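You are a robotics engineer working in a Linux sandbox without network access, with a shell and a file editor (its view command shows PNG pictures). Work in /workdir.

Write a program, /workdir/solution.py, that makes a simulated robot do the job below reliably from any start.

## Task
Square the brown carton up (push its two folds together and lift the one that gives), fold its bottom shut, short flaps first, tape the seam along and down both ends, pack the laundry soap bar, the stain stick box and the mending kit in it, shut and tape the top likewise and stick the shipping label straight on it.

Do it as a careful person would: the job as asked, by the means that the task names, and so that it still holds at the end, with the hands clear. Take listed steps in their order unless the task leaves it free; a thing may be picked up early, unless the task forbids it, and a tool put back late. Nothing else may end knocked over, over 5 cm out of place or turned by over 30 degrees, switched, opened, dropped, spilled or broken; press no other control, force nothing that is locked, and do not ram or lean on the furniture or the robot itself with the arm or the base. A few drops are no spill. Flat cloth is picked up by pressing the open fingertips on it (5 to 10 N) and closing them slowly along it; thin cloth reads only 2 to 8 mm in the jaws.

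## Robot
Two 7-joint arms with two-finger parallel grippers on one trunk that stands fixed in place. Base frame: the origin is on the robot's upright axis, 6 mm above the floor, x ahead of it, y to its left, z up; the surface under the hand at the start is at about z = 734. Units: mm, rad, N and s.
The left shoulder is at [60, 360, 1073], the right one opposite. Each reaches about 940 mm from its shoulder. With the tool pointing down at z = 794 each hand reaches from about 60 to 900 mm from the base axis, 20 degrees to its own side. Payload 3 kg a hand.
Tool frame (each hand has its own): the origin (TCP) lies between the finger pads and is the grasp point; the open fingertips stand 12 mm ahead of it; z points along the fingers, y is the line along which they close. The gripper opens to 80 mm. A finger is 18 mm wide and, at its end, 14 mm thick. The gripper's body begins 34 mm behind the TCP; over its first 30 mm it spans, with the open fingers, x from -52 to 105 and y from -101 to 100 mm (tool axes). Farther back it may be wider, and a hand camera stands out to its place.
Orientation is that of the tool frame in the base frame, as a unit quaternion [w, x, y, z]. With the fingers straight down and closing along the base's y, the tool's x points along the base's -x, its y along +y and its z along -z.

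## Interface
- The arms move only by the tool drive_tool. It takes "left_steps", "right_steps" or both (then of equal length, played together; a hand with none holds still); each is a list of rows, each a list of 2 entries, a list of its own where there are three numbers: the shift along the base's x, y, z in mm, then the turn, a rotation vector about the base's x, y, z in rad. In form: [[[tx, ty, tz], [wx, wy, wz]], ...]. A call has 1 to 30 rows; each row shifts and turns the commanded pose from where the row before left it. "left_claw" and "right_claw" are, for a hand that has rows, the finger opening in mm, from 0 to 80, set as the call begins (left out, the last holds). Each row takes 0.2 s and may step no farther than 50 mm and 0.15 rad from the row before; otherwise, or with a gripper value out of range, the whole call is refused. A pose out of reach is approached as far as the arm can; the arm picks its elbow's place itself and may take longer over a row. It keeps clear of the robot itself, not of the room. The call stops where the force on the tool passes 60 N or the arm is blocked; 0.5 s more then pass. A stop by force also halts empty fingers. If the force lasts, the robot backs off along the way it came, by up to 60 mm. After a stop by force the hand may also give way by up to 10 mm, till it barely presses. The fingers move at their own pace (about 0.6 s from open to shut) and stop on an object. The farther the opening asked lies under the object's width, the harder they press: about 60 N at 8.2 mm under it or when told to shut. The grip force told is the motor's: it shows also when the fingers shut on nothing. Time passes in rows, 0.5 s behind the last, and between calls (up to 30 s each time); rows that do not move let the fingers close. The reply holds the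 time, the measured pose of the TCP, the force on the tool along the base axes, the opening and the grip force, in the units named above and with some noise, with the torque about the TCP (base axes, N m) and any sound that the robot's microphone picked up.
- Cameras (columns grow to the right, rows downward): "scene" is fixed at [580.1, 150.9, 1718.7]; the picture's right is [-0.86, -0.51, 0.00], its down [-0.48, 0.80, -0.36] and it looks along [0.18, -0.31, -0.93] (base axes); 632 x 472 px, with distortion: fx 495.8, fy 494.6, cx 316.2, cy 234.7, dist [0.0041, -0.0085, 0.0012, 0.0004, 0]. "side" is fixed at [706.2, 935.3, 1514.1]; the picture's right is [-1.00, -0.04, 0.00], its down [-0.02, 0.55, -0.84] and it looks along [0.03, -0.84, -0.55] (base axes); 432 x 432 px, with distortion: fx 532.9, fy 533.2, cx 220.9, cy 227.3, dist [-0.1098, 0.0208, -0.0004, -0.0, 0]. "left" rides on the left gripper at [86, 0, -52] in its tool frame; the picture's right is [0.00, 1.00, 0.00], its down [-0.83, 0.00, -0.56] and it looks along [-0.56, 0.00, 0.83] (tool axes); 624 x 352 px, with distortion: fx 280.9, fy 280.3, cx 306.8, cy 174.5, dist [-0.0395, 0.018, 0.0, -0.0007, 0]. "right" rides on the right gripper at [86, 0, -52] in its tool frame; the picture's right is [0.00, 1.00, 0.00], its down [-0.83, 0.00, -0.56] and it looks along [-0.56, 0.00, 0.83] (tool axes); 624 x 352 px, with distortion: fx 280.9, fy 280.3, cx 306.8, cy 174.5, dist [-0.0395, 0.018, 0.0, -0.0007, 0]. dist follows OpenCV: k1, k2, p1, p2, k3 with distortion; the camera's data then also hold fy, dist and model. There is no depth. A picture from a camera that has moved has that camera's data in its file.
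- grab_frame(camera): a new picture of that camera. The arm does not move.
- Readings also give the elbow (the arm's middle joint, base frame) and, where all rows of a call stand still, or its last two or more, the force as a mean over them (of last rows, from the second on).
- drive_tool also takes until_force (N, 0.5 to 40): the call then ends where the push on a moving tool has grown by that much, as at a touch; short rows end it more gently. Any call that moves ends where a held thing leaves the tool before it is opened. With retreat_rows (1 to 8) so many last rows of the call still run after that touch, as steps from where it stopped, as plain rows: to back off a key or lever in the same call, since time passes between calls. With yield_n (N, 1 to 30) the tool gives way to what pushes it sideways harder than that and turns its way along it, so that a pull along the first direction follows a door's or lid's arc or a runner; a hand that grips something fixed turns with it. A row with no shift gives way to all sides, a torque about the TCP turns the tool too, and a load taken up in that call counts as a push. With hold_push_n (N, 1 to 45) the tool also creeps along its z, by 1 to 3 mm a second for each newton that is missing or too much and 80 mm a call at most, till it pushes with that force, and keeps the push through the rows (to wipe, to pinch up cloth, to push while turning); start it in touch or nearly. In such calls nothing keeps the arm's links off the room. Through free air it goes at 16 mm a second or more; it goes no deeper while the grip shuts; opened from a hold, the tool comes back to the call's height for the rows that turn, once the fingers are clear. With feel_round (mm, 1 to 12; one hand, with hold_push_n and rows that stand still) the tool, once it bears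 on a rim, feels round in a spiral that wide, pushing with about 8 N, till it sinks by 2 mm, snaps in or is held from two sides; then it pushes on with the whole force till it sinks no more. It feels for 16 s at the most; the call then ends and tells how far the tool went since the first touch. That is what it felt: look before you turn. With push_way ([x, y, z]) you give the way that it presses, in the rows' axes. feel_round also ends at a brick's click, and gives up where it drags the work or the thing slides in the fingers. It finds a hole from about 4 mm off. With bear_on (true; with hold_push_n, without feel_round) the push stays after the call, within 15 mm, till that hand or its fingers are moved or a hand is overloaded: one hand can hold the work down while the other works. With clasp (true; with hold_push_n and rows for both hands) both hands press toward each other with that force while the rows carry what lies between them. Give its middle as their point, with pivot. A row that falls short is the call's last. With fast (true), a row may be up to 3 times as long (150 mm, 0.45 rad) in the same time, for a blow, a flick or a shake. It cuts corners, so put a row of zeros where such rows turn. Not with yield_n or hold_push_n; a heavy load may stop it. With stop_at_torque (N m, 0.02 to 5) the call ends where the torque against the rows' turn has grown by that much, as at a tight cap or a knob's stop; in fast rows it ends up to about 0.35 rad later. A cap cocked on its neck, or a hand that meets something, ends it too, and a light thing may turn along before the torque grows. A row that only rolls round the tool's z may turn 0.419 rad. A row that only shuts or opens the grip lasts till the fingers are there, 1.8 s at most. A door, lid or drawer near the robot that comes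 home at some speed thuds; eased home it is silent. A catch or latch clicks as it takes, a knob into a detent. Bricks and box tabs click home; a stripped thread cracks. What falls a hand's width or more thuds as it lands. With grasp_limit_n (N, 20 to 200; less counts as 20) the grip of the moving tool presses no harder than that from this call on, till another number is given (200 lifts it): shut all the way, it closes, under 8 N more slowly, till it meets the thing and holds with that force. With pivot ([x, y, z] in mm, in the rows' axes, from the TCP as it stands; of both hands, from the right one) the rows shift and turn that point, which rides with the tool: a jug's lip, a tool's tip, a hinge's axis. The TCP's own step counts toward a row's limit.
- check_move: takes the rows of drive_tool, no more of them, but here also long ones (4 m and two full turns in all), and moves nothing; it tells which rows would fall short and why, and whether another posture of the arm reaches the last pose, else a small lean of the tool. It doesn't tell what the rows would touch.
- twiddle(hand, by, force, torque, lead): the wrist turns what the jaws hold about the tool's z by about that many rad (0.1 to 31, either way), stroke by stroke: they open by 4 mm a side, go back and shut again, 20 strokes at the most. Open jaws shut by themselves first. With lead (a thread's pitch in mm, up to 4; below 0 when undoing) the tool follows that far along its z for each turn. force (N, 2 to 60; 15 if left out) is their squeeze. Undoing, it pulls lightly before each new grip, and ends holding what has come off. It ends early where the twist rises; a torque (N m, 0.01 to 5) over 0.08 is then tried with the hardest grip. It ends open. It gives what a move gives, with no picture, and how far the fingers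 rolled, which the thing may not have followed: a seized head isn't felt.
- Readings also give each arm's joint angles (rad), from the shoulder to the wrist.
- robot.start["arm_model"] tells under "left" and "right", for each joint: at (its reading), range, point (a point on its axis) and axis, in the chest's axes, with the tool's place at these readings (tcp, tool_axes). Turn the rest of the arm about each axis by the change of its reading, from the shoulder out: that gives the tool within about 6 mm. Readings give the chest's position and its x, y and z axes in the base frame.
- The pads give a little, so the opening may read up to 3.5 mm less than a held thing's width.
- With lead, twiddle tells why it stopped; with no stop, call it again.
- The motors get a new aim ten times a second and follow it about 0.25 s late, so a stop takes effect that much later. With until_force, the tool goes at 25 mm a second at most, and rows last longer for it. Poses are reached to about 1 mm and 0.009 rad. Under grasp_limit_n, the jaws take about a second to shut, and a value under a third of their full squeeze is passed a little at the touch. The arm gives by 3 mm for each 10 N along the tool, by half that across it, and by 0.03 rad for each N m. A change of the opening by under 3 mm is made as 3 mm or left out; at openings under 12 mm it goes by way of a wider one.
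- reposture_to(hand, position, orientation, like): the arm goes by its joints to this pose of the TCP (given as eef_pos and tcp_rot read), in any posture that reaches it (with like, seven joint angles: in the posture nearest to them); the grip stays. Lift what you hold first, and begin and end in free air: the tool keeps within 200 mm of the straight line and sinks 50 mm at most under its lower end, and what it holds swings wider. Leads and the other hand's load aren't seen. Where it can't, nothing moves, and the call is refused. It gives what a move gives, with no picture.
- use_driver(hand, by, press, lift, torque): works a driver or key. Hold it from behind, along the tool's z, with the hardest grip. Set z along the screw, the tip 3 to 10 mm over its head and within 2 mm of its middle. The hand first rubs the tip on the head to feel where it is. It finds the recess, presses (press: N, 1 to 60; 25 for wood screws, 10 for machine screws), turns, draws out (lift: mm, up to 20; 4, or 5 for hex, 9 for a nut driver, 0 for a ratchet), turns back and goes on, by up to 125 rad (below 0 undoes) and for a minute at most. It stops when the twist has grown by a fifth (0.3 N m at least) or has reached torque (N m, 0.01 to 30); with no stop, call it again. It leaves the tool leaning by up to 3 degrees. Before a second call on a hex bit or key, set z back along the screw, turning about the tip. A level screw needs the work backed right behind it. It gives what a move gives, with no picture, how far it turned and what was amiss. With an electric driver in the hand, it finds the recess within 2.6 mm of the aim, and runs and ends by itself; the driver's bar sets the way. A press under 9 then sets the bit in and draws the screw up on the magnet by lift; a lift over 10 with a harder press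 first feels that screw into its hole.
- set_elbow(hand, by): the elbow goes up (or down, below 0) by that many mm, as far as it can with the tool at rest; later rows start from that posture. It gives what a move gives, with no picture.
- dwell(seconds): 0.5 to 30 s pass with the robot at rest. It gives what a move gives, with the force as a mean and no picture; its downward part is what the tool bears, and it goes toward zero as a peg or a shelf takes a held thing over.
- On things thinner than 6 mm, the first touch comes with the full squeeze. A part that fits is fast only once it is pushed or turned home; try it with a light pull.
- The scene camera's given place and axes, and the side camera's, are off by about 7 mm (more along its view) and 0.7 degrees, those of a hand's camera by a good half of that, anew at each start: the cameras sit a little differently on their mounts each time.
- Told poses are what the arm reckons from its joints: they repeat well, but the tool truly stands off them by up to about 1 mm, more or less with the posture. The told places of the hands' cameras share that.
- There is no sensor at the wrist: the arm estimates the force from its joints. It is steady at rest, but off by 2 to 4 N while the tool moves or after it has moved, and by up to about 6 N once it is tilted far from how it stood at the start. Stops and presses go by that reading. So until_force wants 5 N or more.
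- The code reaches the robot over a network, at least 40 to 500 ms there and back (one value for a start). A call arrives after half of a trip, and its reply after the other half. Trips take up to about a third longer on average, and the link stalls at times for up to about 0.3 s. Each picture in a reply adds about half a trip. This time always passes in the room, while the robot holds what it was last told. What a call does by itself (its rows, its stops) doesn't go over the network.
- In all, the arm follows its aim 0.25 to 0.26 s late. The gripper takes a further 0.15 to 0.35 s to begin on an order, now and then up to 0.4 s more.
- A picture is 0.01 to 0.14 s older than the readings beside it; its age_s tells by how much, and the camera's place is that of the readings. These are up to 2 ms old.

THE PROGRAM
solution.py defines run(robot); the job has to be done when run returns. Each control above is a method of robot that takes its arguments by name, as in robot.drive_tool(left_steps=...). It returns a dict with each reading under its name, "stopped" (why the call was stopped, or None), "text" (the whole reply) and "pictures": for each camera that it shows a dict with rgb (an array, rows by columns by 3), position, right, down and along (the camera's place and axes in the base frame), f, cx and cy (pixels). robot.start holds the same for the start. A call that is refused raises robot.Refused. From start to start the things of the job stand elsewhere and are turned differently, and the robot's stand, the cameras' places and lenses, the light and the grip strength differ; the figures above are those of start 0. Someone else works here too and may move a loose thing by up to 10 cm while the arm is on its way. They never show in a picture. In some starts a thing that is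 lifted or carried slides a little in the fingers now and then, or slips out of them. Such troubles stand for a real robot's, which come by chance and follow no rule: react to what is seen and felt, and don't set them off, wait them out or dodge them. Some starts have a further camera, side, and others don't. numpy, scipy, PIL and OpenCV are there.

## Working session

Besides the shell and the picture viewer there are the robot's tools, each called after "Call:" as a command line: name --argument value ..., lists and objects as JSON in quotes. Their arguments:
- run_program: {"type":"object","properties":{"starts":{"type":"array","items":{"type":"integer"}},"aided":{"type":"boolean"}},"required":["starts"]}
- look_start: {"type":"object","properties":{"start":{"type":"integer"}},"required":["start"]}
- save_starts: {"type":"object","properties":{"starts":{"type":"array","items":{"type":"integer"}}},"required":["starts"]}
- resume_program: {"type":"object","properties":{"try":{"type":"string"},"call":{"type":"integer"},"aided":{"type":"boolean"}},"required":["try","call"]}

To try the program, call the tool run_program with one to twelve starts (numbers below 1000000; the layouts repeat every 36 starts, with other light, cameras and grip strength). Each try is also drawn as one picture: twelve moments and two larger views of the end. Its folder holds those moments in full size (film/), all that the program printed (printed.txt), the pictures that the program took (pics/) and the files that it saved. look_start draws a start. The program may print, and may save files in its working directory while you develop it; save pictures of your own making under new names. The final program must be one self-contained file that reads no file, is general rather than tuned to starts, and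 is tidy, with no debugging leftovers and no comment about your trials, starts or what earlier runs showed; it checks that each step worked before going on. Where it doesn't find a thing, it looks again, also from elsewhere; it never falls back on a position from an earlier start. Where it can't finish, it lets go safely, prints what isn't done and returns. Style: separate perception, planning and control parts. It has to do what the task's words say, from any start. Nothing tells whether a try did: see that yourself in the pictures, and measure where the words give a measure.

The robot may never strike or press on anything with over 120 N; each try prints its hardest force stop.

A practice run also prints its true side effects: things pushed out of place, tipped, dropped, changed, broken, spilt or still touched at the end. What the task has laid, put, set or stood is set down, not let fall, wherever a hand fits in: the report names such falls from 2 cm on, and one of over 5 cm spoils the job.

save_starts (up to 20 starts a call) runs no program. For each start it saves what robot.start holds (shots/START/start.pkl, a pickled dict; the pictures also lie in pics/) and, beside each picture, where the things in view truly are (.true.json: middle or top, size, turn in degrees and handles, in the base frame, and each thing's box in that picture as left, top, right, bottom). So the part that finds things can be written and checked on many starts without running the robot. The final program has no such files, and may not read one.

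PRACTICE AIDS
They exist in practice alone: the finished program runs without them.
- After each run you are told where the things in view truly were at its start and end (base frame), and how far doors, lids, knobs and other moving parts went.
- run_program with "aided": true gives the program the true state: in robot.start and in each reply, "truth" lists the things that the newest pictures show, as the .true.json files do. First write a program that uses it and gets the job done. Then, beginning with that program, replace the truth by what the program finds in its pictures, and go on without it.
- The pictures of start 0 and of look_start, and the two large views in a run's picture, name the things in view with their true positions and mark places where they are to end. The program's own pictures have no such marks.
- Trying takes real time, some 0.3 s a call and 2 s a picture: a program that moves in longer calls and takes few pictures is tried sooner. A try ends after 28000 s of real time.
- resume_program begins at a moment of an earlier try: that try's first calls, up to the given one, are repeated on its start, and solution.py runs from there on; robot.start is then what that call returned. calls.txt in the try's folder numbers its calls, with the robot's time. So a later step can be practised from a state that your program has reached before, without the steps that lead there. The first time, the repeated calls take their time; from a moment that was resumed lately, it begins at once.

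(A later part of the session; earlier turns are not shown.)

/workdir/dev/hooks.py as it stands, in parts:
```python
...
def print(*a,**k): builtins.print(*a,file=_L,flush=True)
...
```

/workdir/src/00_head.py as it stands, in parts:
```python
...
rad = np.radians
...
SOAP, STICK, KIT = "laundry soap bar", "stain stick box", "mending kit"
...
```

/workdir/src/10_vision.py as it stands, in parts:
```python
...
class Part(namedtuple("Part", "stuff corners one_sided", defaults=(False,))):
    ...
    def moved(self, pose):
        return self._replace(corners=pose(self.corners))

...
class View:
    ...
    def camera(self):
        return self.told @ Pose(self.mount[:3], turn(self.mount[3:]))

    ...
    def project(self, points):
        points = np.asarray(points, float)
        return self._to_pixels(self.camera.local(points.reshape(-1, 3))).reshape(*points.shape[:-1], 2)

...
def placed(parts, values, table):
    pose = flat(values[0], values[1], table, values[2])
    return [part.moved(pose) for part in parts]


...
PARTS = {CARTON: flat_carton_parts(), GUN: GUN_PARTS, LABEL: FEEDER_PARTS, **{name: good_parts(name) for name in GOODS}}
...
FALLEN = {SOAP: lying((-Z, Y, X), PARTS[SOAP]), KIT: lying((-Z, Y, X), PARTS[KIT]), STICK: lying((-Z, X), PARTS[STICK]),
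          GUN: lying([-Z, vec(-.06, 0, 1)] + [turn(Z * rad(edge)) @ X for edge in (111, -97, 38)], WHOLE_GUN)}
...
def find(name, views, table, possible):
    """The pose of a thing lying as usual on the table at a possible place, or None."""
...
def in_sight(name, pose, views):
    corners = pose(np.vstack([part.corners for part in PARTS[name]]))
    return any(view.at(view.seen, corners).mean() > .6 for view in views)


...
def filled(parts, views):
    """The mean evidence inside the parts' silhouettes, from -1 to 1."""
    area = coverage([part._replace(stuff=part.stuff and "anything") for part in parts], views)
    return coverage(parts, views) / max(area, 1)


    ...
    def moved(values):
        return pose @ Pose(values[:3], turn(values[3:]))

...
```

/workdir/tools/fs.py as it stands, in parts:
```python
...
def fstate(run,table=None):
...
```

View /tmp/m.png

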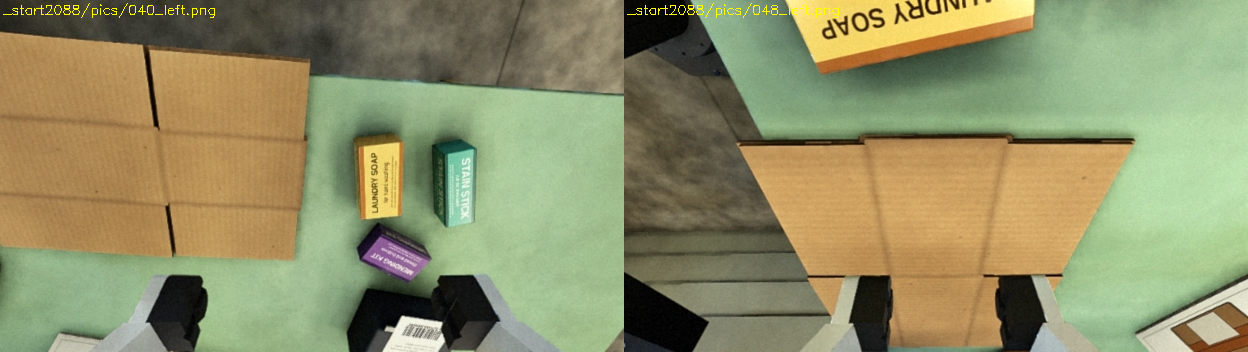

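```bash
cd /workdir && cat tools/fs.py; grep -n "^def \|^class \|^    def " src/10_vision.py src/30_control.py | cut -c1-150
```

```text
"""survey state of a final-build run from its pics: sc,P,V=fstate(run); V('668_left',gap)"""
from st import *
import json
from mont import mont
from fv import draw
def fstate(run,table=None):
    names=sorted(os.path.basename(f)[:-4] for f in glob.glob(f'/workdir/runs/{run}/pics/*.png'))
    names=sorted([n for n in names if not n.startswith('000')],key=lambda n:int(n.split('_')[0]))
    def raw(n):
        d=json.load(open(f'/workdir/runs/{run}/pics/{n}.json')); d['rgb']=cv2.imread(f'/workdir/runs/{run}/pics/{n}.png')[:,:,::-1]; return d
    mounts={h:np.zeros(6) for h in HANDS}; ch={h:[] for h in HANDS}
    def V(n,gap=80):
        d=raw(n); h=n.split('_')[1]; c=table_chroma(d['rgb'])
        if c is not None and len(ch[h])<len(SURVEY): ch[h].append(c)
        return View(d,mounts[h],gap,np.mean(ch[h] or [TABLE_CHROMA],0))
    views=[V(n) for n in names[:2*len(SURVEY)]]
    sc,P=load('113_start2042','state1'); sc.poses={}
    c=next(p for v in views if (p:=find_flat_carton([v],740.)))
    c=calibrate(views,list(mounts.values()),c,740.,12)
    if table: c=calibrate(views,list(mounts.values()),c,table,.3)
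    sc.table=c.p[2]; sc.poses[CARTON]=c; sc.top=find_table_top(views,sc.table); sc.shapes[CARTON]=Scene().shapes[CARTON]
    for name in (BOARD, GUN, LABEL, *GOODS):
        f=find_board(views, sc.table) if name == BOARD else find(name, views, sc.table, sc.in_the_open)
        if f: sc.poses[name]=f
    V.names=names; V.views=views; V.ch=ch
    return sc,P,V
src/10_vision.py:26:class Part(namedtuple("Part", "stuff corners one_sided", defaults=(False,))):
src/10_vision.py:32:    def moved(self, pose):
src/10_vision.py:35:    def faces(self, view):
src/10_vision.py:40:def table_chroma(rgb):
src/10_vision.py:53:class View:
src/10_vision.py:56:    def __init__(self, picture, mount, gap, chroma):
src/10_vision.py:69:    def _beside_fingers(self, gap):
src/10_vision.py:77:    def _classify(self):
src/10_vision.py:90:    def evidence(self, stuff):
src/10_vision.py:100:    def overlook_card(self, corners):
src/10_vision.py:107:    def camera(self):
src/10_vision.py:110:    def _to_pixels(self, points):
src/10_vision.py:118:    def project(self, points):
src/10_vision.py:122:    def outlines(self, parts, stuff):
src/10_vision.py:125:    def on_level(self, pixel, z):
src/10_vision.py:132:    def at(self, image, points):
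src/10_vision.py:135:    def blobs(self, colour, z, most=3):
src/10_vision.py:143:def sample(image, pixels):
src/10_vision.py:149:def coverage(parts, views):
src/10_vision.py:166:def search(model, guesses, steps, views):
src/10_vision.py:168:    def score(values):
src/10_vision.py:171:    def climb(values):
src/10_vision.py:185:def silhouette(parts, view):
src/10_vision.py:216:def find_edges(view, spots, normals, stuffs, reach):
src/10_vision.py:234:def fit(model, values, spreads, views, reaches=(9, 5, 3)):
src/10_vision.py:257:def placed(parts, values, table):
src/10_vision.py:262:def good_parts(name):
src/10_vision.py:267:def flat_carton_parts():
src/10_vision.py:268:    def panel(half, left, right):
src/10_vision.py:277:def tube_parts(angle):
src/10_vision.py:285:def standing_parts(height, skew, long_flaps=(), short_flaps=()):
src/10_vision.py:308:def lying(downs, parts):
src/10_vision.py:320:def locate(parts, guesses, views, table, step=8., least=.45):
src/10_vision.py:322:    def model(values):
src/10_vision.py:335:def guesses_at(points, anchor, yaws):
src/10_vision.py:340:def find_flat_carton(views, table):
src/10_vision.py:354:def sightings(views, colour, z, possible):
src/10_vision.py:359:def find(name, views, table, possible):
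src/10_vision.py:369:def find_fallen(name, views, table, possible):
src/10_vision.py:389:def ground_map(views, colour, points):
src/10_vision.py:395:def ground_grid(table):
src/10_vision.py:399:def front_edge(points):
src/10_vision.py:401:    def members(angle):
src/10_vision.py:410:def find_table_top(views, table):
src/10_vision.py:422:def find_board(views, table):
src/10_vision.py:428:    def run(mask, first, last):
src/10_vision.py:435:def in_sight(name, pose, views):
src/10_vision.py:440:def track(name, pose, views):
src/10_vision.py:446:def filled(parts, views):
src/10_vision.py:452:def close_up(name, pose, view, lifted):
src/10_vision.py:454:    def moved(values):
src/10_vision.py:457:    def model(values):
src/10_vision.py:465:def held_label(root, views):
src/10_vision.py:467:    def model(values):
src/10_vision.py:475:def laid_label(views, carton):
src/10_vision.py:481:def calibrate(views, mounts, carton, table, height_doubt):
src/10_vision.py:483:    def model(values):
src/10_vision.py:495:def fit_tube(views, pose):
src/10_vision.py:497:    def model(values):
src/10_vision.py:510:def fit_standing(views, pose, height, long_flaps, short_flaps):
src/10_vision.py:512:    def model(values):
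src/10_vision.py:525:def short_flap_angle(views, pose, height, side):
src/10_vision.py:527:    def contrast(angle, view, brightness):
src/10_vision.py:539:def tape_cover(views, carton, height):
src/10_vision.py:541:    def stands_out(view, grid):
src/10_vision.py:547:    def sightings_of(normal, first, last):
src/10_vision.py:557:def morph(image, operation, width):
src/10_vision.py:561:def patches(mask, grid):
src/10_vision.py:567:def seen_in_carton(name, view, carton):
src/10_vision.py:573:    def shaped_like_soap(points):
src/30_control.py:7:class Stopped(Failure):
src/30_control.py:11:class FellShort(Failure):
src/30_control.py:15:class Missing(Failure):
src/30_control.py:19:class Slipped(Failure):
src/30_control.py:23:def along(way, part):
src/30_control.py:29:def rows_between(start, goal, step, twist):
src/30_control.py:33:class Arms:
src/30_control.py:38:    def __init__(self, robot, planner):
src/30_control.py:45:    def pose(self, hand):
src/30_control.py:49:    def force(self, hand):
src/30_control.py:52:    def joints(self, hand):
src/30_control.py:55:    def gap(self, hand):
src/30_control.py:58:    def squeeze(self, hand):
src/30_control.py:66:    def holds(self, hand):
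src/30_control.py:69:    def idle(self):
src/30_control.py:74:    def sounds(self):
src/30_control.py:80:    def carrying(self):
src/30_control.py:89:    def _note(self, reading):
src/30_control.py:93:    def _on_aim(self, hand):
src/30_control.py:96:    def move(self, ways, step=45., twist=.14, rest=0, jaws=None, tries=15, **options):
src/30_control.py:134:    def go(self, hand, *poses, **options):
src/30_control.py:137:    def shift(self, hands, by, **options):
src/30_control.py:140:    def jaws(self, hand, gap, limit=200):
src/30_control.py:143:    def _exact_gap(self, hand):
src/30_control.py:152:    def open_in_step(self, hand, wide):
src/30_control.py:160:    def grip_lightly(self, hand, width):
src/30_control.py:170:    def grip_firmly(self, hand, width):
src/30_control.py:175:    def wait(self, seconds):
src/30_control.py:179:    def press(self, hand, force, reach):
src/30_control.py:188:    def _reposture(self, hand, pose, joints):
src/30_control.py:195:    def swing_elbow(self, hand):
src/30_control.py:203:    def obstacles(self, moving, without=()):
src/30_control.py:209:    def _cross(self, strokes, without, twist, jaws):
src/30_control.py:224:    def travel(self, *strokes, above=0., without=(), twist=.14, open_jaws=True):
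src/30_control.py:246:    def set_down(self, stroke, name):
src/30_control.py:254:    def parking(self, hand):
src/30_control.py:257:    def park(self):
src/30_control.py:261:class Eyes:
src/30_control.py:264:    def __init__(self, robot, arms):
src/30_control.py:270:    def snap(self, hand):
src/30_control.py:277:    def look(self, target, azimuths, pitch, distance):
src/30_control.py:287:    def survey(self):
src/30_control.py:308:    def _take_stock(self, views, height_doubt):
src/30_control.py:321:    def _touch_table(self, views):
src/30_control.py:334:    def _new_doubt(self, pose, view):
src/30_control.py:341:    def update(self, views, *names):
src/30_control.py:357:    def _place(self, name, pose):
src/30_control.py:362:    def lies_between_fingers(self, hand, name, pose):
src/30_control.py:367:    def hangs_well(self, hand, name, pose):
src/30_control.py:371:    def seek(self, name):
src/30_control.py:386:    def _inspect(self, name, hand, views, level):
src/30_control.py:404:    def round_carton(self, height, hands=HANDS):
src/30_control.py:409:    def measure_standing(self, height, long_flaps=(), short_flaps=(), hands=HANDS):
src/30_control.py:420:    def label_on_feeder(self):
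src/30_control.py:424:    def laid_label(self):
src/30_control.py:427:    def taped(self, height):
```

```bash
cd /workdir && sed -n 96,135p src/30_control.py; sed -n 200,403p src/30_control.py; sed -n 149,184p src/10_vision.py; sed -n 257,266p src/10_vision.py; sed -n 305,388p src/10_vision.py; sed -n 435,464p src/10_vision.py
```

```text
    def move(self, ways, step=45., twist=.14, rest=0, jaws=None, tries=15, **options):
        """Takes the hands together through their poses; tells whether until_force ended the move."""
        passed = {hand: [self.pose(hand) if "until_force" in options else self.aim[hand]] for hand in ways}
        for goals in zip(*ways.values()):
            count = max(rows_between(passed[hand][-1], goal, step, twist) for hand, goal in zip(ways, goals))
            parts = np.linspace(0, 1, max(int(np.ceil(count - 1e-3)), 1) + 1)[1:]
            for hand, goal in zip(ways, goals):
                passed[hand] += [passed[hand][-1].toward(goal, part) for part in parts]
        rows = {hand: [[(b.p - a.p).tolist(), rotvec(b.R @ a.R.T).tolist()] for a, b in zip(poses, poses[1:])]
                + [[[0, 0, 0], [0, 0, 0]]] * rest for hand, poses in passed.items()}
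        options.update({hand + "_claw": float(gap) for hand, gap in (jaws or {}).items()})
        for first in range(0, max(map(len, rows.values())), 30):
            steps = {hand + "_steps": rows[hand][first:first + 30] for hand in ways}
            self._note(self.robot.drive_tool(**steps, **options))
            self.aim.update({hand: poses[:first + 31][-1] for hand, poses in passed.items()})
            reason = self.reading["stopped"]
            halts = dict(re.findall(r"(left|right) hand out of reach.*?row (\d+)", self.reading["text"]))
            if reason:
                self.aim.update({hand: self.pose(hand) for hand in HANDS})
                if "left the tool" not in reason:
                    if "until_force" in options:
                        return True
                    raise Stopped(reason)
                halts = {hand: row for row in re.findall(r"in row (\d+)", reason) for hand in ways}
                if not halts or (self.laden and not any(map(self.holds, ways))):
                    raise Slipped(reason)
            if halts:
                row = first + min(map(int, halts.values()))
                goals = {hand: poses[:row + 1][-1] for hand, poses in passed.items()}
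                self.aim.update(goals, **{hand: self.pose(hand) for hand in halts})
                near = all(rows_between(self.aim[hand], goals[hand], 20, .15) < 1 for hand in ways)
                if not tries or not (reason or near):
                    raise FellShort("a hand fell short of its goal")
                left = {hand: [goals[hand]] * bool(reason) + poses[row + 1:] for hand, poses in passed.items()}
                return all(left.values()) and self.move(left, step, twist, rest, tries=tries - 1, **options)
            self.aim.update({hand: self.pose(hand) for hand in ways if not self._on_aim(hand)})
        return False

    def go(self, hand, *poses, **options):
        return self.move({hand: poses}, **options)
            if slack[0] > .15:
                self._reposture(hand, pose, joints[0])

    def obstacles(self, moving, without=()):
        """The things on the table and the hands that stand still."""
        shapes = (((-55, -101, -260), (60, 101, -37)), ((0, -20, -90), (114, 20, -50)), ((-9, -55, -40), (9, 55, 12)))
        hands = [Box(self.aim[hand], *shape) for hand in HANDS if hand not in moving for shape in shapes]
        return self.scene.obstacles(*without) + hands

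    def _cross(self, strokes, without, twist, jaws):
        """Follows the planned routes, and then takes the planned postures where there is room to."""
        obstacles = self.obstacles(strokes, without)
        routes = {hand: self.planner.route(stroke, self.aim[hand], self.joints(hand), obstacles)
                  for hand, stroke in strokes.items()}
        count = max(sum(rows_between(a, b, 42, .93 * twist) for a, b in zip(way, way[1:]))
                    for way, _ in routes.values())
        parts = np.linspace(0, 1, int(count) + 2)
        ways = {hand: [along(way, part) for part in parts] for hand, (way, _) in routes.items()}
        self.move(ways, 49, 1.06 * twist, jaws=jaws)
        for hand, (way, wanted) in routes.items():
            joints, others = self.joints(hand), self.obstacles([hand], without)
            if np.abs(joints - wanted).max() > .5 and self.planner.can_swing(strokes[hand], joints, wanted, others):
                self._reposture(hand, way[-1], wanted)

    def travel(self, *strokes, above=0., without=(), twist=.14, open_jaws=True):
        """Takes hands through free air to the start of their strokes, or that far above it; an idle hand makes way."""
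        strokes = {stroke.hand: stroke._replace(poses=[stroke.poses[0] + Z * above, *stroke.poses])
                   for stroke in strokes}
        for hand in self.idle():
            if np.linalg.norm(self.aim[hand].p - self.parking(hand).poses[0].p) > 30:
                strokes.setdefault(hand, self.parking(hand))
        goals = {hand: stroke.poses[:1] for hand, stroke in strokes.items()}
        try:
            self._cross(strokes, without, twist, {hand: stroke.gap for hand, stroke in strokes.items() if open_jaws})
            self.move(goals, 30, rest=2)
        except FellShort:
            for hand, stroke in strokes.items():
                self._cross({hand: stroke._replace(poses=self.parking(hand).poses)}, without, twist, {})
            for hand, stroke in strokes.items():
                self._cross({hand: stroke}, without, twist, {})
            self.move(goals, 30, rest=2)
        astray = {hand: self.pose(hand) for hand in goals if rows_between(self.pose(hand), self.aim[hand], 2, .02) > 1}
        if astray:
            self.aim.update(astray)
            self.move(goals, rest=1)

    def set_down(self, stroke, name):
        """Puts the held thing down at the stroke's pose and opens the jaws to the stroke's gap."""
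        self.travel(stroke, above=50, without=[name], twist=.11, open_jaws=False)
        self.go(stroke.hand, stroke.poses[0] + 14 * Z, step=12, rest=1)
        self.go(stroke.hand, stroke.poses[0] + -1 * Z, step=3, until_force=14)
        self.jaws(stroke.hand, stroke.gap)
        self.shift([stroke.hand], 90 * Z, step=25)

    def parking(self, hand):
        return Stroke(hand, [Pose((380, {"left": 460, "right": -600}[hand], self.scene.table + 330), DOWN)])

    def park(self):
        self.travel(*map(self.parking, HANDS))


class Eyes:
    """Keeps the scene up to date from the hands' cameras."""

    def __init__(self, robot, arms):
        self.robot, self.arms, self.planner, self.scene = robot, arms, arms.planner, arms.scene
        self.mounts = {hand: np.zeros(6) for hand in HANDS}
        self.chromas = {hand: [] for hand in HANDS}
        self.doubts = []

    def snap(self, hand):
        picture = self.robot.grab_frame(camera=hand)["pictures"][hand]
        chroma, chromas = table_chroma(picture["rgb"]), self.chromas[hand]
        if chroma is not None and len(chromas) < len(SURVEY):
            chromas.append(chroma)
        return View(picture, self.mounts[hand], self.arms.gap(hand), np.mean(chromas or [TABLE_CHROMA], 0))

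    def look(self, target, azimuths, pitch, distance):
        """Views of the target; azimuths gives each looking hand's ways of looking, best first. Shut jaws stay shut."""
        obstacles = self.arms.obstacles([*azimuths, *self.arms.idle()])
        strokes = [self.planner.viewpoint(hand, target, ways, pitch, distance, obstacles)
                   for hand, ways in azimuths.items()]
        strokes = [stroke if self.arms.gap(stroke.hand) > 3 else stroke._replace(gap=0) for stroke in strokes if stroke]
        if strokes:
            self.arms.travel(*strokes)
        return [self.snap(stroke.hand) for stroke in strokes]

    def survey(self):
        """Finds the table and the things on it, and learns how the cameras sit on their mounts."""
        scene, views = self.scene, []
        for x, spread, yaw, tilt in SURVEY:
            rotations = {hand: turn(-Z * SIDE[hand] * rad(yaw)) @ turn(Y * rad(tilt)) @ DOWN for hand in HANDS}
            middle = scene.poses[CARTON].p[1] - 70 if CARTON in scene.poses else -150
            places = {hand: (x, middle + SIDE[hand] * spread, scene.table + 300) for hand in HANDS}
            self.arms.travel(*[Stroke(hand, [Pose(places[hand], rotations[hand])]) for hand in HANDS])
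            views += map(self.snap, HANDS)
            if CARTON not in scene.poses:
                found = [find_flat_carton([view], scene.table) for view in views[-2:]]
                scene.poses.update((CARTON, pose) for pose in found if pose)
        if CARTON not in scene.poses:
            raise Failure("the carton was not found")
        self._take_stock(views, 12)
        scene.table = self._touch_table(views)
        self._take_stock(views, .3)
        for name in (GUN, LABEL, *GOODS):
            if name not in scene.poses:
                self.seek(name)

    def _take_stock(self, views, height_doubt):
        scene, mounts = self.scene, list(self.mounts.values())
        scene.poses[CARTON] = calibrate(views, mounts, scene.poses[CARTON], scene.table, height_doubt)
        scene.table = scene.poses[CARTON].p[2]
        scene.top = find_table_top(views, scene.table)
        if scene.top is None:
            raise Failure("the table was not found")
        for name in (BOARD, GUN, LABEL, *GOODS):
            found = (find_board(views, scene.table) if name == BOARD
                     else find(name, views, scene.table, scene.in_the_open))
            if found:
                scene.poses[name] = found

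    def _touch_table(self, views):
        plan = self.planner.table_touch(lambda points: ground_map(views, "table", points).min() > .6)
        if plan is None:
            raise Failure("no bare spot of the table is in reach")
        hand = plan.strokes[0].hand
        self.arms.travel(plan.strokes[0], above=35)
        self.arms.shift([hand], -22 * Z, step=6, rest=1)
        if not self.arms.shift([hand], -35 * Z, step=2.5, until_force=6):
            raise Failure("the table was not felt")
        height = self.arms.pose(hand).p[2] - FINGERTIP
        self.arms.shift([hand], 60 * Z, step=20)
        return height

    def _new_doubt(self, pose, view):
        """Notes that a thing did not show at its pose; tells whether a closer look has yet to settle that."""
        new = not any(rows_between(old, pose, 4, .05) < 1 and rows_between(eye, view.camera, 20, .2) < 1
                      for old, eye in self.doubts)
        self.doubts.append((pose, view.camera))
        return new

    def update(self, views, *names):
        """Takes the things' places from the views; tells whether any has moved or had to be sought."""
        changed = False
        for name in names:
            known = self.scene.poses[name]
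            if not in_sight(name, known, views):
                continue
            found = track(name, known, views) or find(name, views, self.scene.table, self.scene.in_the_open)
            if found:
                self._place(name, found)
                changed |= rows_between(self.scene.poses[name], known, 7, .12) > 1
            elif self._new_doubt(known, views[0]):
                self.seek(name)
                changed = True
        return changed

    def _place(self, name, pose):
        """Notes a thing's pose; a good, which looks alike from both ends, is taken to point as it did."""
        reverse = name in GOODS and (pose.R @ self.scene.poses.get(name, pose).R.T)[0, 0] < 0
        self.scene.poses[name] = Pose(pose.p, turn(Z * np.pi * reverse) @ pose.R)

    def lies_between_fingers(self, hand, name, pose):
        view = self.snap(hand)
        seen, fill = close_up(name, pose, view, lifted=False)
        return (fill > .3 and rows_between(seen, pose, 8, .1) < 1) or not self._new_doubt(pose, view)

    def hangs_well(self, hand, name, pose):
        seen, fill = close_up(name, pose, self.snap(hand), lifted=True)
        return fill < .5 or rows_between(seen, pose, 22, .5) < 1

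    def seek(self, name):
        """Looks for a thing from place after place."""
        scene, hand = self.scene, "right" if name in (GUN, CARTON) else "left"
        middle = scene.poses[name].p if name in scene.poses else scene.poses[CARTON].p + Y * SIDE[hand] * 300
        level = scene.table + (60 if name == GUN else 10)
        if self.arms.gap(hand) <= 3:
            self.arms.jaws(hand, 20)
        for shift, azimuth, pitch, distance in SEARCH:
            views = self.look(vec(*middle[:2] + shift, level), {hand: (azimuth, azimuth / 2, 0)}, pitch, distance)
            found = (self._inspect(name, hand, views, level) if name in FALLEN
                     else find(name, views, scene.table, scene.in_the_open))
            if found:
                return self._place(name, found)
        raise Missing(f"the {name} was not found")

    def _inspect(self, name, hand, views, level):
        """Looks from two more sides where a thing that may have fallen, or its colour, shows; its pose, or None."""
        def pose_seen():
            for view in views if name == GUN else []:
                view.overlook_card(scene.poses[CARTON](block(*zip(*scene.shapes[CARTON][0]))))
            return find_fallen(name, views, scene.table, possible)

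        scene = self.scene
        possible = scene.over_table if name == GUN else scene.in_the_open
        spots = sightings(views, *CLUES[name][0], level, possible)
        if not spots:
            return None
        if found := pose_seen():
            spots[0] = views[0].on_level(views[0].project(found(20 * Z)), level)
        for side in (1, -1):
            views += self.look(spots[0], {hand: side * vec(60, 40, 80, 20)}, 56, 350)
        return pose_seen()

def coverage(parts, views):
    """The evidence inside the parts' silhouettes, summed over the views."""
    total = 0.
    for view, stuff in {(view, part.stuff) for view in views for part in parts if part.stuff and part.faces(view)}:
        image, outlines = view.evidence(stuff), view.outlines(parts, stuff)
        low = np.clip(np.vstack(outlines).min(0), 0, image.shape[::-1]).astype(int)
        high = np.clip(np.vstack(outlines).max(0) + 1, 0, image.shape[::-1]).astype(int)
        window = image[low[1]:high[1], low[0]:high[0]]
        if window.size:
            mask = np.zeros(window.shape, np.uint8)
            for value, group in ((1, outlines), (0, view.outlines(parts, None))):
                for outline in group:
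                    cv2.fillConvexPoly(mask, cv2.convexHull(np.int32(8 * (outline - low))), value, shift=3)
            total += cv2.mean(window, mask)[0] * cv2.countNonZero(mask)
    return total


def search(model, guesses, steps, views):
    """The model's values that cover the most evidence, climbing from the best guesses."""
    def score(values):
        return coverage(model(values), views)

    def climb(values):
        best = score(values)
        for scale in (1, .5, .25):
            moves = [sign * scale * move for move in np.diag(steps) if move.any() for sign in (1, -1)]
            for _ in range(20):
                scores = [score(values + move) for move in moves]
                if max(scores) <= best:
                    break
                values, best = values + moves[int(np.argmax(scores))], max(scores)
        return values

    return max(map(climb, sorted(np.array(guesses, float), key=score, reverse=True)[:4]), key=score)


def placed(parts, values, table):
    pose = flat(values[0], values[1], table, values[2])
    return [part.moved(pose) for part in parts]


def good_parts(name):
    length, width, height = GOODS[name]
    return [Part(name, block((-length / 2, length / 2), (-width / 2, width / 2), (0, height)))]


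PARTS = {CARTON: flat_carton_parts(), GUN: GUN_PARTS, LABEL: FEEDER_PARTS, **{name: good_parts(name) for name in GOODS}}


def lying(downs, parts):
    """How a thing rests on the table with each of those directions of its own down, and its parts as they then lie."""
    rotations = [axes(-down, Z if down[0] == 1 else X).T for down in downs]
    lies = [Pose(-Z * min((part.corners @ rotation[2]).min() for part in parts), rotation) for rotation in rotations]
    return [(lie, [part.moved(lie) for part in parts]) for lie in lies]


# The ways in which a thing may lie after a fall, the usual one first; the gun also plate up, or on one of three edges.
FALLEN = {SOAP: lying((-Z, Y, X), PARTS[SOAP]), KIT: lying((-Z, Y, X), PARTS[KIT]), STICK: lying((-Z, X), PARTS[STICK]),
          GUN: lying([-Z, vec(-.06, 0, 1)] + [turn(Z * rad(edge)) @ X for edge in (111, -97, 38)], WHOLE_GUN)}


def locate(parts, guesses, views, table, step=8., least=.45):
    """The pose on the table at which the parts match the views, or None."""
    def model(values):
        return placed(parts, values, table)

    if not len(guesses):
        return None
    size = np.ptp(np.vstack([part.corners for part in parts]), axis=0).max()
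    rough = search(model, guesses, (step, step, 2 * step / size), views)
    found = fit(model, rough, vec(15, 15, .2), views)
    if found.support < least or found.count < 14 or filled(model(found.values), views) < .15:
        return None
    return flat(found.values[0], found.values[1], table, found.values[2])


def guesses_at(points, anchor, yaws):
    """Poses at which a thing's point anchor lies at one of the points."""
    return [(*(point - turn(Z * yaw) @ anchor)[:2], yaw) for point in points for yaw in rad(yaws)]


def find_flat_carton(views, table):
    middles = [point for view in views for point in view.blobs("brown", table + 10, 2)]
    guesses = guesses_at(middles, Y * (LEFT_FOLD + RIGHT_FOLD) / 2, np.arange(-45, 46, 15))
    return locate(flat_carton_parts(), guesses, views, table, 20.)


# How a thing is looked for: its colours with their heights, the point of it that shows them, and its possible turns.
CLUES = {SOAP: ({"yellow": 20}, 0 * X, range(0, 180, 20)),
         STICK: ({"teal": 20}, 0 * X, range(0, 180, 20)),
         KIT: ({"purple": 20}, 0 * X, range(0, 180, 20)),
         GUN: ({"blue": GUN_HUB[2]}, GUN_HUB, range(-180, 180, 6)),
         LABEL: ({"white": FEEDER_HEIGHT, "dark": 45}, 0 * X, range(-60, 61, 15))}


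def sightings(views, colour, z, possible):
    """The possible places, at height z, of each view's largest patches of a colour."""
    return [point for view in views for point in list(filter(possible, view.blobs(colour, z, 10)))[:3]]


def find(name, views, table, possible):
    """The pose of a thing lying as usual on the table at a possible place, or None."""
    if name == CARTON:
        return find_flat_carton(views, table)
    colours, anchor, yaws = CLUES[name]
    points = [point for colour, height in colours.items()
              for point in sightings(views, colour, table + height, possible)]
    return locate(PARTS[name], guesses_at(points, anchor, yaws), views, table, least=.35 if name == GUN else .45)


def find_fallen(name, views, table, possible):
    """The pose of a thing that may lie on any face, or None."""
    colour, = CLUES[name][0]
    found = []
    for lie, parts in FALLEN[name]:
        def model(values):
            return placed(parts, values, table)

        guesses = []
        for middle in (part.corners.mean(0) for part in parts[:2]):
            guesses += guesses_at(sightings(views, colour, table + middle[2], possible), middle, range(0, 360, 15))
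        if guesses:
            values, support, count = fit(model, search(model, guesses, (8, 8, .1), views), vec(8, 8, .1), views)
            score = support + .5 * filled(model(values), views) + .05 * (lie.R[2, 2] > .5)
            if score > .55 and count > 14:
                found.append((score, coverage(model(values), views), flat(*values[:2], table, values[2]) @ lie))
    most = max([1] + [covered for _, covered, _ in found])
    return max(found, key=lambda entry: entry[0] + entry[1] / most, default=[None])[-1]


def in_sight(name, pose, views):
    corners = pose(np.vstack([part.corners for part in PARTS[name]]))
    return any(view.at(view.seen, corners).mean() > .6 for view in views)


def track(name, pose, views):
    """The thing's exact pose if it still lies about where it was, else None."""
    found = fit(lambda values: placed(PARTS[name], values, pose.p[2]), (*pose.p[:2], pose.yaw), vec(3, 3, .05), views)
    return flat(*found.values[:2], pose.p[2], found.values[2]) if found.support > .6 and found.count > 20 else None


def filled(parts, views):
    """The mean evidence inside the parts' silhouettes, from -1 to 1."""
    area = coverage([part._replace(stuff=part.stuff and "anything") for part in parts], views)
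    return coverage(parts, views) / max(area, 1)


def close_up(name, pose, view, lifted):
    """The likeliest pose of a good between the fingers, near the expected one, and how well it is filled."""
    def moved(values):
        return pose @ Pose(values[:3], turn(values[3:]))

    def model(values):
        return [part.moved(moved(values)) for part in PARTS[name]]

    guesses = [(0, 0, -15 * np.sin(sag), 0, sag, 0) for sag in (0, .25, .5)[:3 if lifted else 1]]
    values = search(model, guesses, (3, 1, 2, 0, .08, 0) if lifted else (2, 2, 1, 0, 0, .04), [view])
    return moved(values), filled(model(values), [view])
```

```bash
cd /workdir && cat tools/fv.py | head -30; grep -n "def squaring" -A42 src/25_plan.py; grep -n "^def raising" -B14 -A16 src/20_poses.py
```

```text
"""views from a final-build run's pics, with the state of a dev run"""
from st import *
import json
from mont import mont
def fview(run,name,st,gap=80):
    d=json.load(open(f'/workdir/runs/{run}/pics/{name}.json')); d['rgb']=cv2.imread(f'/workdir/runs/{run}/pics/{name}.png')[:,:,::-1]
    h=name.split('_')[1]
    return View(d,np.array(st['mounts'][h]),gap,np.array(st['chroma'][h]))
def draw(v,models):
    im=np.uint8(np.clip(v.raw*255,0,255))[:,:,::-1].copy()
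    for parts in models:
        w,s,n,st=silhouette(parts,v)
        for p in s: cv2.circle(im,tuple(np.int32(p*8)),6,(0,0,255),-1,cv2.LINE_AA,3)
    return im
347:    def squaring(self, shifts, without=()):
348-        """How the flat carton is shifted first, where the hands push its folds, and how far it slides as it opens."""
349-        carton, sheet, middle = self.scene.poses[CARTON], self.SHEET, self.SHEET_MIDDLE
350-
351-        def strokes_of(option):
352-            shift, x, slide = option
353-            tube = carton @ Pose(shift - Y * slide)
354-            return ([Stroke(None, [carton @ Pose(part * shift) @ middle for part in (.5, 1)],
355-                            load=edge_balls(sheet - 10, 10))]
356-                    + self._squaring_strokes(carton @ Pose(shift), x, slide)
357-                    + self._tumble_strokes(tube, tube, self.TUBE, *self.TUBE_GRIPS[0]))
358-
359-        def cost_of(option):
360-            shift, x, slide = option
361-            pose = carton @ Pose(shift)
362-            shifting = 1 + np.linalg.norm(shift) / 150 + shortfall(80 - self.scene.overhang(pose @ middle, sheet), 50)
363-            return abs(x) / 40 + slide / 150 + (shifting if shift.any() else 0)
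364-
365-        return self.choose(itertools.product(shifts, (0, -12, 12), (100, 130, 160)), strokes_of,
366-                           self.scene.obstacles(CARTON, *without), cost_of, room=10, least=5)
367-
368-    def making_room(self, by_edges):
369-        """The fewest loose things to be moved aside for squaring, the strokes that they bar, and the carton's moves.
370-
371-        The carton is drawn by its top, or else pushed by its edges, along x first.
372-        """
373-        carton = self.scene.poses[CARTON]
374-
375-        def can_go(start, shift):
376-            return not (by_edges and shift.any()) or self.pushing_carton(start, shift, without)
377-
378-        for without in (names for count in range(5) for names in itertools.combinations((GUN, *GOODS), count)):
379-            shifts = [vec(x, y, 0) for x in range(-120, 41, 20) if can_go(carton, x * X)
380-                      for y in range(-60, 21, 10) if can_go(carton @ Pose(x * X), y * Y)]
381-            if plan := self.squaring(shifts, without):
382-                shift = plan.option[0]
383-                parts = [(carton, shift * X), (carton @ Pose(shift * X), shift * Y)]
384-                moves = [self.pushing_carton(*part, without) for part in parts if by_edges and part[1].any()]
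385-                strokes = plan.strokes + [move.strokes[0] for move in moves]
386-                return without, strokes, moves or [self.dragging_carton(shift)]
387-        raise Failure("there is no room to square the carton")
388-
389-    def room_left_by(self, name, pose, strokes):
17-    return Pose(point - FINGERTIP * unit(z), axes(z, x))
18-
19-
20-def at_left_fold(x, y, z, lean):
21-    """The edges of both fingertips at a point of the left fold."""
22-    outward = vec(0, cos(lean), -sin(lean))
23-    return tip(vec(x, y, z) + 9 * outward, vec(0, -sin(lean), -cos(lean)), outward)
24-
25-
26-def at_right_fold(x, y, z, lean):
27-    """The open hand over the carton, the pad edge of its outer finger at a point of the right fold."""
28-    return tip(vec(x, y + 40 * cos(lean), z + 40 * sin(lean)), vec(0, sin(lean), -cos(lean)), -X)
29-
30-
31:def raising(x, angle, slide, off=0.):
32-    """Both hands on the folds with the end walls at that angle; the carton slides right as it opens."""
33-    squeeze = np.interp(angle, (2, 15, 30), (10, 6, 2))
34-    lean = np.clip(angle - 50, 8, 30)
35-    height = np.interp(angle, (6, 15), (1, 2.5)) + 17 * sin(lean)
36-    inward, up = squeeze * unit((240 + 170 * cos(angle), 170 * sin(angle)))
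37-    shift = -Y * slide * np.interp(angle, (15, 50), (0, 1))
38-    left = at_left_fold(x, LEFT_FOLD - squeeze + 3 * sin(angle) ** 4 - max(height - 8, 0) * cos(angle), height, lean)
39-    right = at_right_fold(x, -120 - 170 * cos(angle) - 4 * sin(angle) + inward,
40-                          2 + 170 * sin(angle) - .7 * up + 4 * sin(angle) ** 4, 15)
41-    return {"left": left + shift + off * Y, "right": right + shift + off * -Y}
42-
43-
44-def racking(x, angle, off=0., clear=None):
45-    """The right hand hooked over the tube's upper right corner, its inner finger pressing on top or clear of it."""
46-    press = np.interp(angle, (70, 85, 100, 112, 135), (6, 17, 17, 10, 6)) if clear is None else -clear
47-    return at_right_fold(x, -123 - 170 * cos(angle) - off, 8 + 170 * sin(angle) - press, 3)
```

```bash
cd /workdir && cat > /tmp/a.py <<'E'
from fs import *
sc,P,V=fstate('128_start2088')
v=V('048_left',40)
print(sc.table, sc.poses[SOAP].p, np.degrees(sc.poses[SOAP].yaw))
a=[p.moved(sc.poses[SOAP]) for p in PARTS[SOAP]]
lie,parts=FALLEN[SOAP][1]
b=placed(parts,(615,62,rad(119)),sc.table)
im=np.uint8(np.clip(v.raw*255,0,255))[:,:,::-1].copy()
im=cv2.copyMakeBorder(im,150,0,0,0,0)
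for m,c in((a,(0,0,255)),(b,(255,0,0))):
    q=v.project(m[0].corners)+[0,150]
    for i in range(8):
        for j in range(8):
            if bin(i^j).count('1')==1: cv2.line(im,tuple(np.int32(q[i])),tuple(np.int32(q[j])),c,1)
cv2.imwrite('/tmp/m.png',im)
print(in_sight(SOAP,sc.poses[SOAP],[v]), filled(a,[v]))
f=find(SOAP,[v],sc.table,sc.in_the_open); print(f and (f.p,np.degrees(f.yaw)))
print(v.camera.p)
E
./py /tmp/a.py; grep -n "def _squaring_strokes" -A22 src/25_plan.py
```

```text
738.3284012581685 [658.39  48.69 738.33] 6.43316363703425
False 0.32296304003511983
(array([660.47,  56.42, 738.33]), np.float64(-173.86871204116142))
[670.03  67.17 894.06]
341:    def _squaring_strokes(self, carton, x, slide):
342-        stages = [raising(x, 2, slide, 16)] + [raising(x, angle, slide) for angle in (15, 33, 50, 65, 80)]
343-        tube = carton @ Pose(-Y * slide)
344-        return [Stroke("left", [carton @ stage["left"] for stage in stages] + [tube @ backing(x, 100)], 36),
345-                Stroke("right", [carton @ stage["right"] for stage in stages] + [tube @ racking(x, 135)])]
346-
347-    def squaring(self, shifts, without=()):
348-        """How the flat carton is shifted first, where the hands push its folds, and how far it slides as it opens."""
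349-        carton, sheet, middle = self.scene.poses[CARTON], self.SHEET, self.SHEET_MIDDLE
350-
351-        def strokes_of(option):
352-            shift, x, slide = option
353-            tube = carton @ Pose(shift - Y * slide)
354-            return ([Stroke(None, [carton @ Pose(part * shift) @ middle for part in (.5, 1)],
355-                            load=edge_balls(sheet - 10, 10))]
356-                    + self._squaring_strokes(carton @ Pose(shift), x, slide)
357-                    + self._tumble_strokes(tube, tube, self.TUBE, *self.TUBE_GRIPS[0]))
358-
359-        def cost_of(option):
360-            shift, x, slide = option
361-            pose = carton @ Pose(shift)
362-            shifting = 1 + np.linalg.norm(shift) / 150 + shortfall(80 - self.scene.overhang(pose @ middle, sheet), 50)
363-            return abs(x) / 40 + slide / 150 + (shifting if shift.any() else 0)
```

View /tmp/m.png

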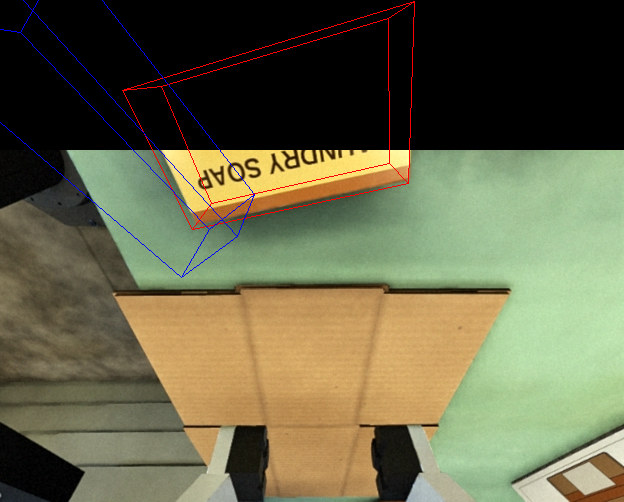

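```bash
cd /workdir && cat build; cat dev/hooks.py | head -90; sed -n 615,660p src/40_job.py
```

```text
#!/usr/bin/env python3
"""build [final] [last=N] [from=RUNPREFIX:STEP] [extra=file]"""
import sys,glob,pickle
a=dict(x.split('=') if '=' in x else (x,1) for x in sys.argv[1:])
s=''.join(open(f).read() for f in sorted(glob.glob('/workdir/src/*.py')))
if 'final' not in a:
    R=None
    if 'from' in a:
        r,k=a['from'].split(':'); d=glob.glob(f'/workdir/runs/{r}')+glob.glob(f'/workdir/runs/{r}*'); R=pickle.load(open(f'{d[0]}/state{k}.pkl','rb')); print('resume',d[0].split('/')[-1],'call',R['call'])
    s+=f"\n\narray=np.array\nRESUME={R!r}\nLAST={a.get('last',99)}\nWHY=0\nTRACE={open('/workdir/dev/trace.txt').read().split()!r}\n"
    s+=f"WATCH={a.get('watch')!r}\n"
    if 'extra' in a: s+=open(a['extra']).read()
    s+=open('/workdir/dev/hooks.py').read()
compile(s,'solution.py','exec'); open('/workdir/solution.py','w').write(s)


# ======== DEV ONLY ========
import re, builtins, pickle, sys, time, traceback, base64, zlib
np.set_printoptions(legacy="1.25",precision=2, suppress=True, linewidth=170)
_L=open('log.txt','w')
def print(*a,**k): builtins.print(*a,file=_L,flush=True)
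def fm(v,n=0): return ','.join(f'{x:.{n}f}' for x in v)
def ps(p): return 'None' if p is None else f'{p.p[0]:.1f},{p.p[1]:.1f},{np.degrees(p.yaw):.1f}'
def _where():
    f=sys._getframe(2); names=[]
    while f and f.f_code.co_name!='run':
        if f.f_code.co_name not in ('move','go','shift','<lambda>','<listcomp>','call','wrapped'): names.append(f.f_code.co_name)
        f=f.f_back
    return '<'.join(names[:2])
def _truth(T):
    o=[]; a={}
    for t in T:
        n=t['name']
        if 'now' in t and n.startswith('brown'): a[''.join(w[0] for w in n.split()[2:4])]=t['now']
        elif not n.startswith('brown carton '): o.append(f"{n.split()[:2][-1][:5]}:{fm(t['centre'])}/{t['yaw']:.0f}"+(f"/t{t['tilt']:.0f}" if t.get('tilt',0)>2 else ''))
    return ' '.join(o)+' '+' '.join(f'{k}={a[k]:.0f}' for k in sorted(a,key=lambda k:k[1:]+k[0]) if abs(a[k])>1.5)
class Spy:
    def __init__(s,robot,n): s.r=robot; s.n=n; s.start=robot.start; s.Refused=robot.Refused; s.job=None; s.t=0
    def __getattr__(s,name):
        def call(**k):
            w=_where()
            try: rep=getattr(s.r,name)(**k)
            except s.Refused as e: s.n+=1; print(f'[{s.n}] {w} {name} REFUSED',str(e)[:200]); raise
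            s.n+=1
            if name=='grab_frame':
                p=rep['pictures'][k['camera']]; T=rep.get('truth') or []; T=T.get('things',T) if isinstance(T,dict) else T
                cv2.imwrite(f'v{s.n:03d}.png',p['rgb'][:,:,::-1]); h=k['camera']
                pickle.dump(dict({a:b for a,b in p.items() if a!='rgb'},truth=T,hand=h,where=w,gap=s.job.arms.gap(h) if h in HANDS else 0,state=_state(s.job)),open(f'v{s.n:03d}.pkl','wb'))
                print(f'[{s.n}] {w} PIC {h}',_truth(T)); return rep
            hs=[h for h in HANDS if h+'_steps' in k or k.get('hand')==h] or HANDS; s.t=rep['time']
            extra=[l for l in rep['text'].split('\n') if l and not l.startswith(('left_','right_','time','chest','stops so','hardest')) and 'joints allow' not in l]
            print(f"[{s.n}] {rep['time']:.0f}s {w}",name[:6] if name!='drive_tool' else '',*[f"|{h[0]} {fm(rep[h+'_eef_pos'])} F{fm(rep[h+'_force'])} g{rep[h+'_finger_gap']:.1f}"+(f"/{rep[h+'_grasp_force']:.1f}" if rep[h+'_grasp_force']>.4 else '')+(' q'+fm(rep[h+'_joint angles'],1)) for h in hs],*[e[:150] for e in extra])
            if globals().get('WATCH') and re.search(WATCH,w):
                T=s.r.grab_frame(camera='scene').get('truth') or []; s.n+=1; print('      T',_truth(T.get('things',T) if isinstance(T,dict) else T))
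            return rep
        return call
def _state(job):
    P=lambda p: None if p is None else (p.p.tolist(),p.R.tolist())
    sc=job.scene
    return dict(table=float(sc.table),top=None if sc.top is None else sc.top.tolist(),poses={n:P(p) for n,p in sc.poses.items()},shape=[[list(map(float,v)) for v in b] for b in sc.shapes[CARTON]],
                mounts={h:m.tolist() for h,m in job.eyes.mounts.items()},chroma={h:np.mean(m,0).tolist() for h,m in job.eyes.chromas.items() if m},aim={h:P(p) for h,p in job.arms.aim.items()},home=P(job.gun_home),packer=job.packer)
def _restore(job,d):
    P=lambda p: None if p is None else Pose(p[0],np.array(p[1]))
    sc=job.scene; sc.table=d['table']; sc.top=np.float32(d['top']); sc.poses={n:P(p) for n,p in d['poses'].items()}; sc.shapes[CARTON]=[tuple(map(np.array,b)) for b in d['shape']]
    for h in HANDS: job.eyes.mounts[h][:]=d['mounts'][h]; job.eyes.chromas[h]=[np.array(d['chroma'][h])]*3; job.arms.aim[h]=P(d['aim'][h])
    job.gun_home=P(d['home']); job.packer=d['packer']
def _show(x):
    if isinstance(x,Pose): return ps(x)
    if isinstance(x,Plan): return _show(x.option)
    if isinstance(x,(tuple,list)): return '('+' '.join(map(_show,x[:6]))+')'
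    if isinstance(x,float): return f'{x:.2f}'
    return str(x)
def _trace(owner,name):
    f=owner[name] if isinstance(owner,dict) else getattr(owner,name)
    def wrapped(*a,**k):
        t=time.process_time(); r=f(*a,**k); t=time.process_time()-t
        print('    ',name,*[x for x in a if isinstance(x,str)],'->',_show(r),f'{t:.0f}s' if t>2 else ''); return r
    owner.__setitem__(name,wrapped) if isinstance(owner,dict) else setattr(owner,name,wrapped)
for _n in TRACE:
    if _n in globals(): _trace(globals(),_n)
    else:
        for _c in (Planner,Job,Eyes):
            if hasattr(_c,_n): _trace(_c,_n)
def run(robot):
    spy=Spy(robot,RESUME['call'] if RESUME else 0)
    if RESUME: spy.start=dict(RESUME['start'],**robot.start)
    job=spy.job=Job(spy); steps=job.steps(); first=0; t0=time.time(); msg='ALL DONE'
    if RESUME: _restore(job,RESUME); first=RESUME['step']
    try:
        for k in range(first,min(len(steps),LAST+1)+1):
            pickle.dump(dict(_state(job),call=spy.n,step=k,start={'arm_model':spy.start['arm_model']}),open(f'state{k}.pkl','wb'))
            if k>=len(steps) or k>LAST: break
            print(f'=== STEP {k} {steps[k][0]} call {spy.n} real {time.time()-t0:.0f}s cpu {time.process_time():.0f}s'); steps[k][1]()
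        if LAST>=len(steps)-1: job.withdraw()
    except Exception as e:
        msg=f'FAILED step {k} call {spy.n}: {type(e).__name__} {str(e)[:150]}'; print(msg); print(''.join(traceback.format_exc().splitlines(True)[-12:]))
        print('AIM',{h:(job.arms.aim[h].p,job.arms.joints(h)) for h in HANDS})
    builtins.print(msg,f'sim {spy.t:.0f}s real {time.time()-t0:.0f}s')
_init=Failure.__init__
def _finit(self,*a): _init(self,*a); print('  !!',type(self).__name__,str(a[0])[:90] if a else '')
Failure.__init__=_finit
_cu=close_up
def close_up(name,pose,view,lifted):
    s,f=_cu(name,pose,view,lifted); d=pose.inverse()@s; print('     close_up',name[:5],'L' if lifted else '',fm(d.p),fm(np.degrees(rotvec(d.R))),f'{f:.2f}'); return s,f
            arms.go(stroke.hand, pose + 25 * Z, step=20)

    def withdraw(self):
        """Lowers and lets go whatever is still held, and takes the hands clear."""
        arms = self.arms
        busy = [hand for hand in HANDS if hand not in arms.idle()]
        with contextlib.suppress(Failure, arms.robot.Refused):
            if busy:
                arms.shift(busy, -400 * Z, step=5, until_force=8)
                for hand in busy:
                    arms.jaws(hand, min(arms.gap(hand) + 30, 80))
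        with contextlib.suppress(Failure, arms.robot.Refused):
            arms.park()


def run(robot):
    job = Job(robot)
    steps = job.steps()
    for done, (_, step) in enumerate(steps):
        try:
            step()
        except Exception as trouble:
            print(f"Stopped: {trouble}. Not done: " + "; ".join(name for name, _ in steps[done:]) + ".")
            break
    job.withdraw()
```

```bash
cd /workdir && ./build last=1 'watch=open_out' && echo ok
```

```text
ok
```

Call:
run_program --starts '[2088]' --aided true

```text
start 2088: the program ran to its end; ended at 198 s after 70 calls; force stops 0; side effects: none; picture: runs/129_start2088/film.png
truly, at the start (base frame, mm): brown carton middle [716.0, -137.0, 735.0], turned -95.0 degrees; laundry soap bar middle [659.0, 50.0, 751.0], turned -174.0 degrees; brown carton inside top [671.0, -133.0, 822.0], turned -95.0 degrees; stain stick box middle [668.0, 144.0, 752.0], turned 12.0 degrees; mending kit middle [778.0, 85.0, 748.0], turned -120.0 degrees; shipping label middle [893.0, 109.0, 809.0], turned -104.0 degrees; brown carton back bottom flap middle [607.0, -297.0, 745.0], turned to 0.0 degrees (shut 90.0, open 0.0); brown carton right bottom flap middle [608.0, -333.0, 738.0], turned to -0.0 degrees (shut 90.0, open 0.0); brown carton front bottom flap middle [622.0, -128.0, 735.0], turned to 0.0 degrees (shut 90.0, open 0.0); brown carton left bottom flap middle [629.0, -94.0, 742.0], turned to 0.0 degrees (shut 90.0, open 0.0); brown carton back wall middle [700.0, -306.0, 745.0], turned to 178.0 degrees (shut 90.0, open 0.0); brown carton left wall middle [719.0, -102.0, 742.0], turned to 2.0 degrees (shut 90.0, open 0.0); brown carton back top flap middle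 [794.0, -314.0, 745.0], turned to 0.0 degrees (shut 90.0, open 0.0)
truly, at the end (base frame, mm): brown carton middle [641.0, -296.0, 735.0], turned -95.0 degrees; laundry soap bar middle [659.0, 50.0, 751.0], turned -174.0 degrees; brown carton inside top [596.0, -292.0, 822.0], turned -95.0 degrees; stain stick box middle [668.0, 144.0, 752.0], turned 12.0 degrees; mending kit middle [778.0, 85.0, 748.0], turned -120.0 degrees; shipping label middle [893.0, 109.0, 809.0], turned -104.0 degrees; brown carton back bottom flap middle [548.0, -286.0, 909.0], turned to 0.0 degrees (shut 90.0, open 0.0); brown carton back wall middle [641.0, -294.0, 909.0], turned to 89.3 degrees (shut 90.0, open 0.0); brown carton right bottom flap middle [541.0, -409.0, 822.0], turned to 0.0 degrees (shut 90.0, open 0.0); brown carton left bottom flap middle [562.0, -166.0, 822.0], turned to 0.0 degrees (shut 90.0, open 0.0); brown carton right wall middle [630.0, -417.0, 822.0], turned to 90.7 degrees (shut 90.0, open 0.0); brown carton left wall middle [652.0, -174.0, 822.0], turned to 90.7 degrees (shut 90.0, open 0.0); brown carton back top flap middle [735.0, -302.0, 909.0], turned to 0.0 degrees (shut 90.0, open 0.0); brown carton right top flap middle [720.0, -424.0, 822.0], turned to 0.0 degrees (shut 90.0, open 0.0); brown carton left top flap middle [741.0, -182.0, 822.0], turned to 0.0 degrees (shut 90.0, open 0.0); brown carton front bottom flap middle [547.0, -288.0, 735.0], turned to 0.0 degrees (shut 90.0, open 0.0)
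truly, parts that move: brown carton back bottom flap turns from 90 (shut) to 0 (open) degrees: 0 at the start, 0 to 0 on the way, 0 at the end; brown carton right bottom flap turns from 90 (shut) to 0 (open) degrees: -0 at the start, -0 to -0 on the way, 0 at the end; brown carton front bottom flap turns from 90 (shut) to 0 (open) degrees: 0 at the start, 0 to 0 on the way, 0 at the end; brown carton left bottom flap turns from 90 (shut) to 0 (open) degrees: 0 at the start, 0 to 0 on the way, 0 at the end; brown carton back wall turns from 90 (shut) to 0 (open) degrees: 178 at the start, 45 to 178 on the way, 89.3 at the end; brown carton left wall turns from 90 (shut) to 0 (open) degrees: 2 at the start, 2 to 135 on the way, 90.7 at the end; brown carton back top flap turns from 90 (shut) to 0 (open) degrees: 0 at the start, 0 to 0 on the way, 0 at the end; brown carton left top flap turns from 90 (shut) to 0 (open) degrees: 0 at the start, 0 to 0 on the way, 0 at the end
ALL DONE sim 198s real 210s
```

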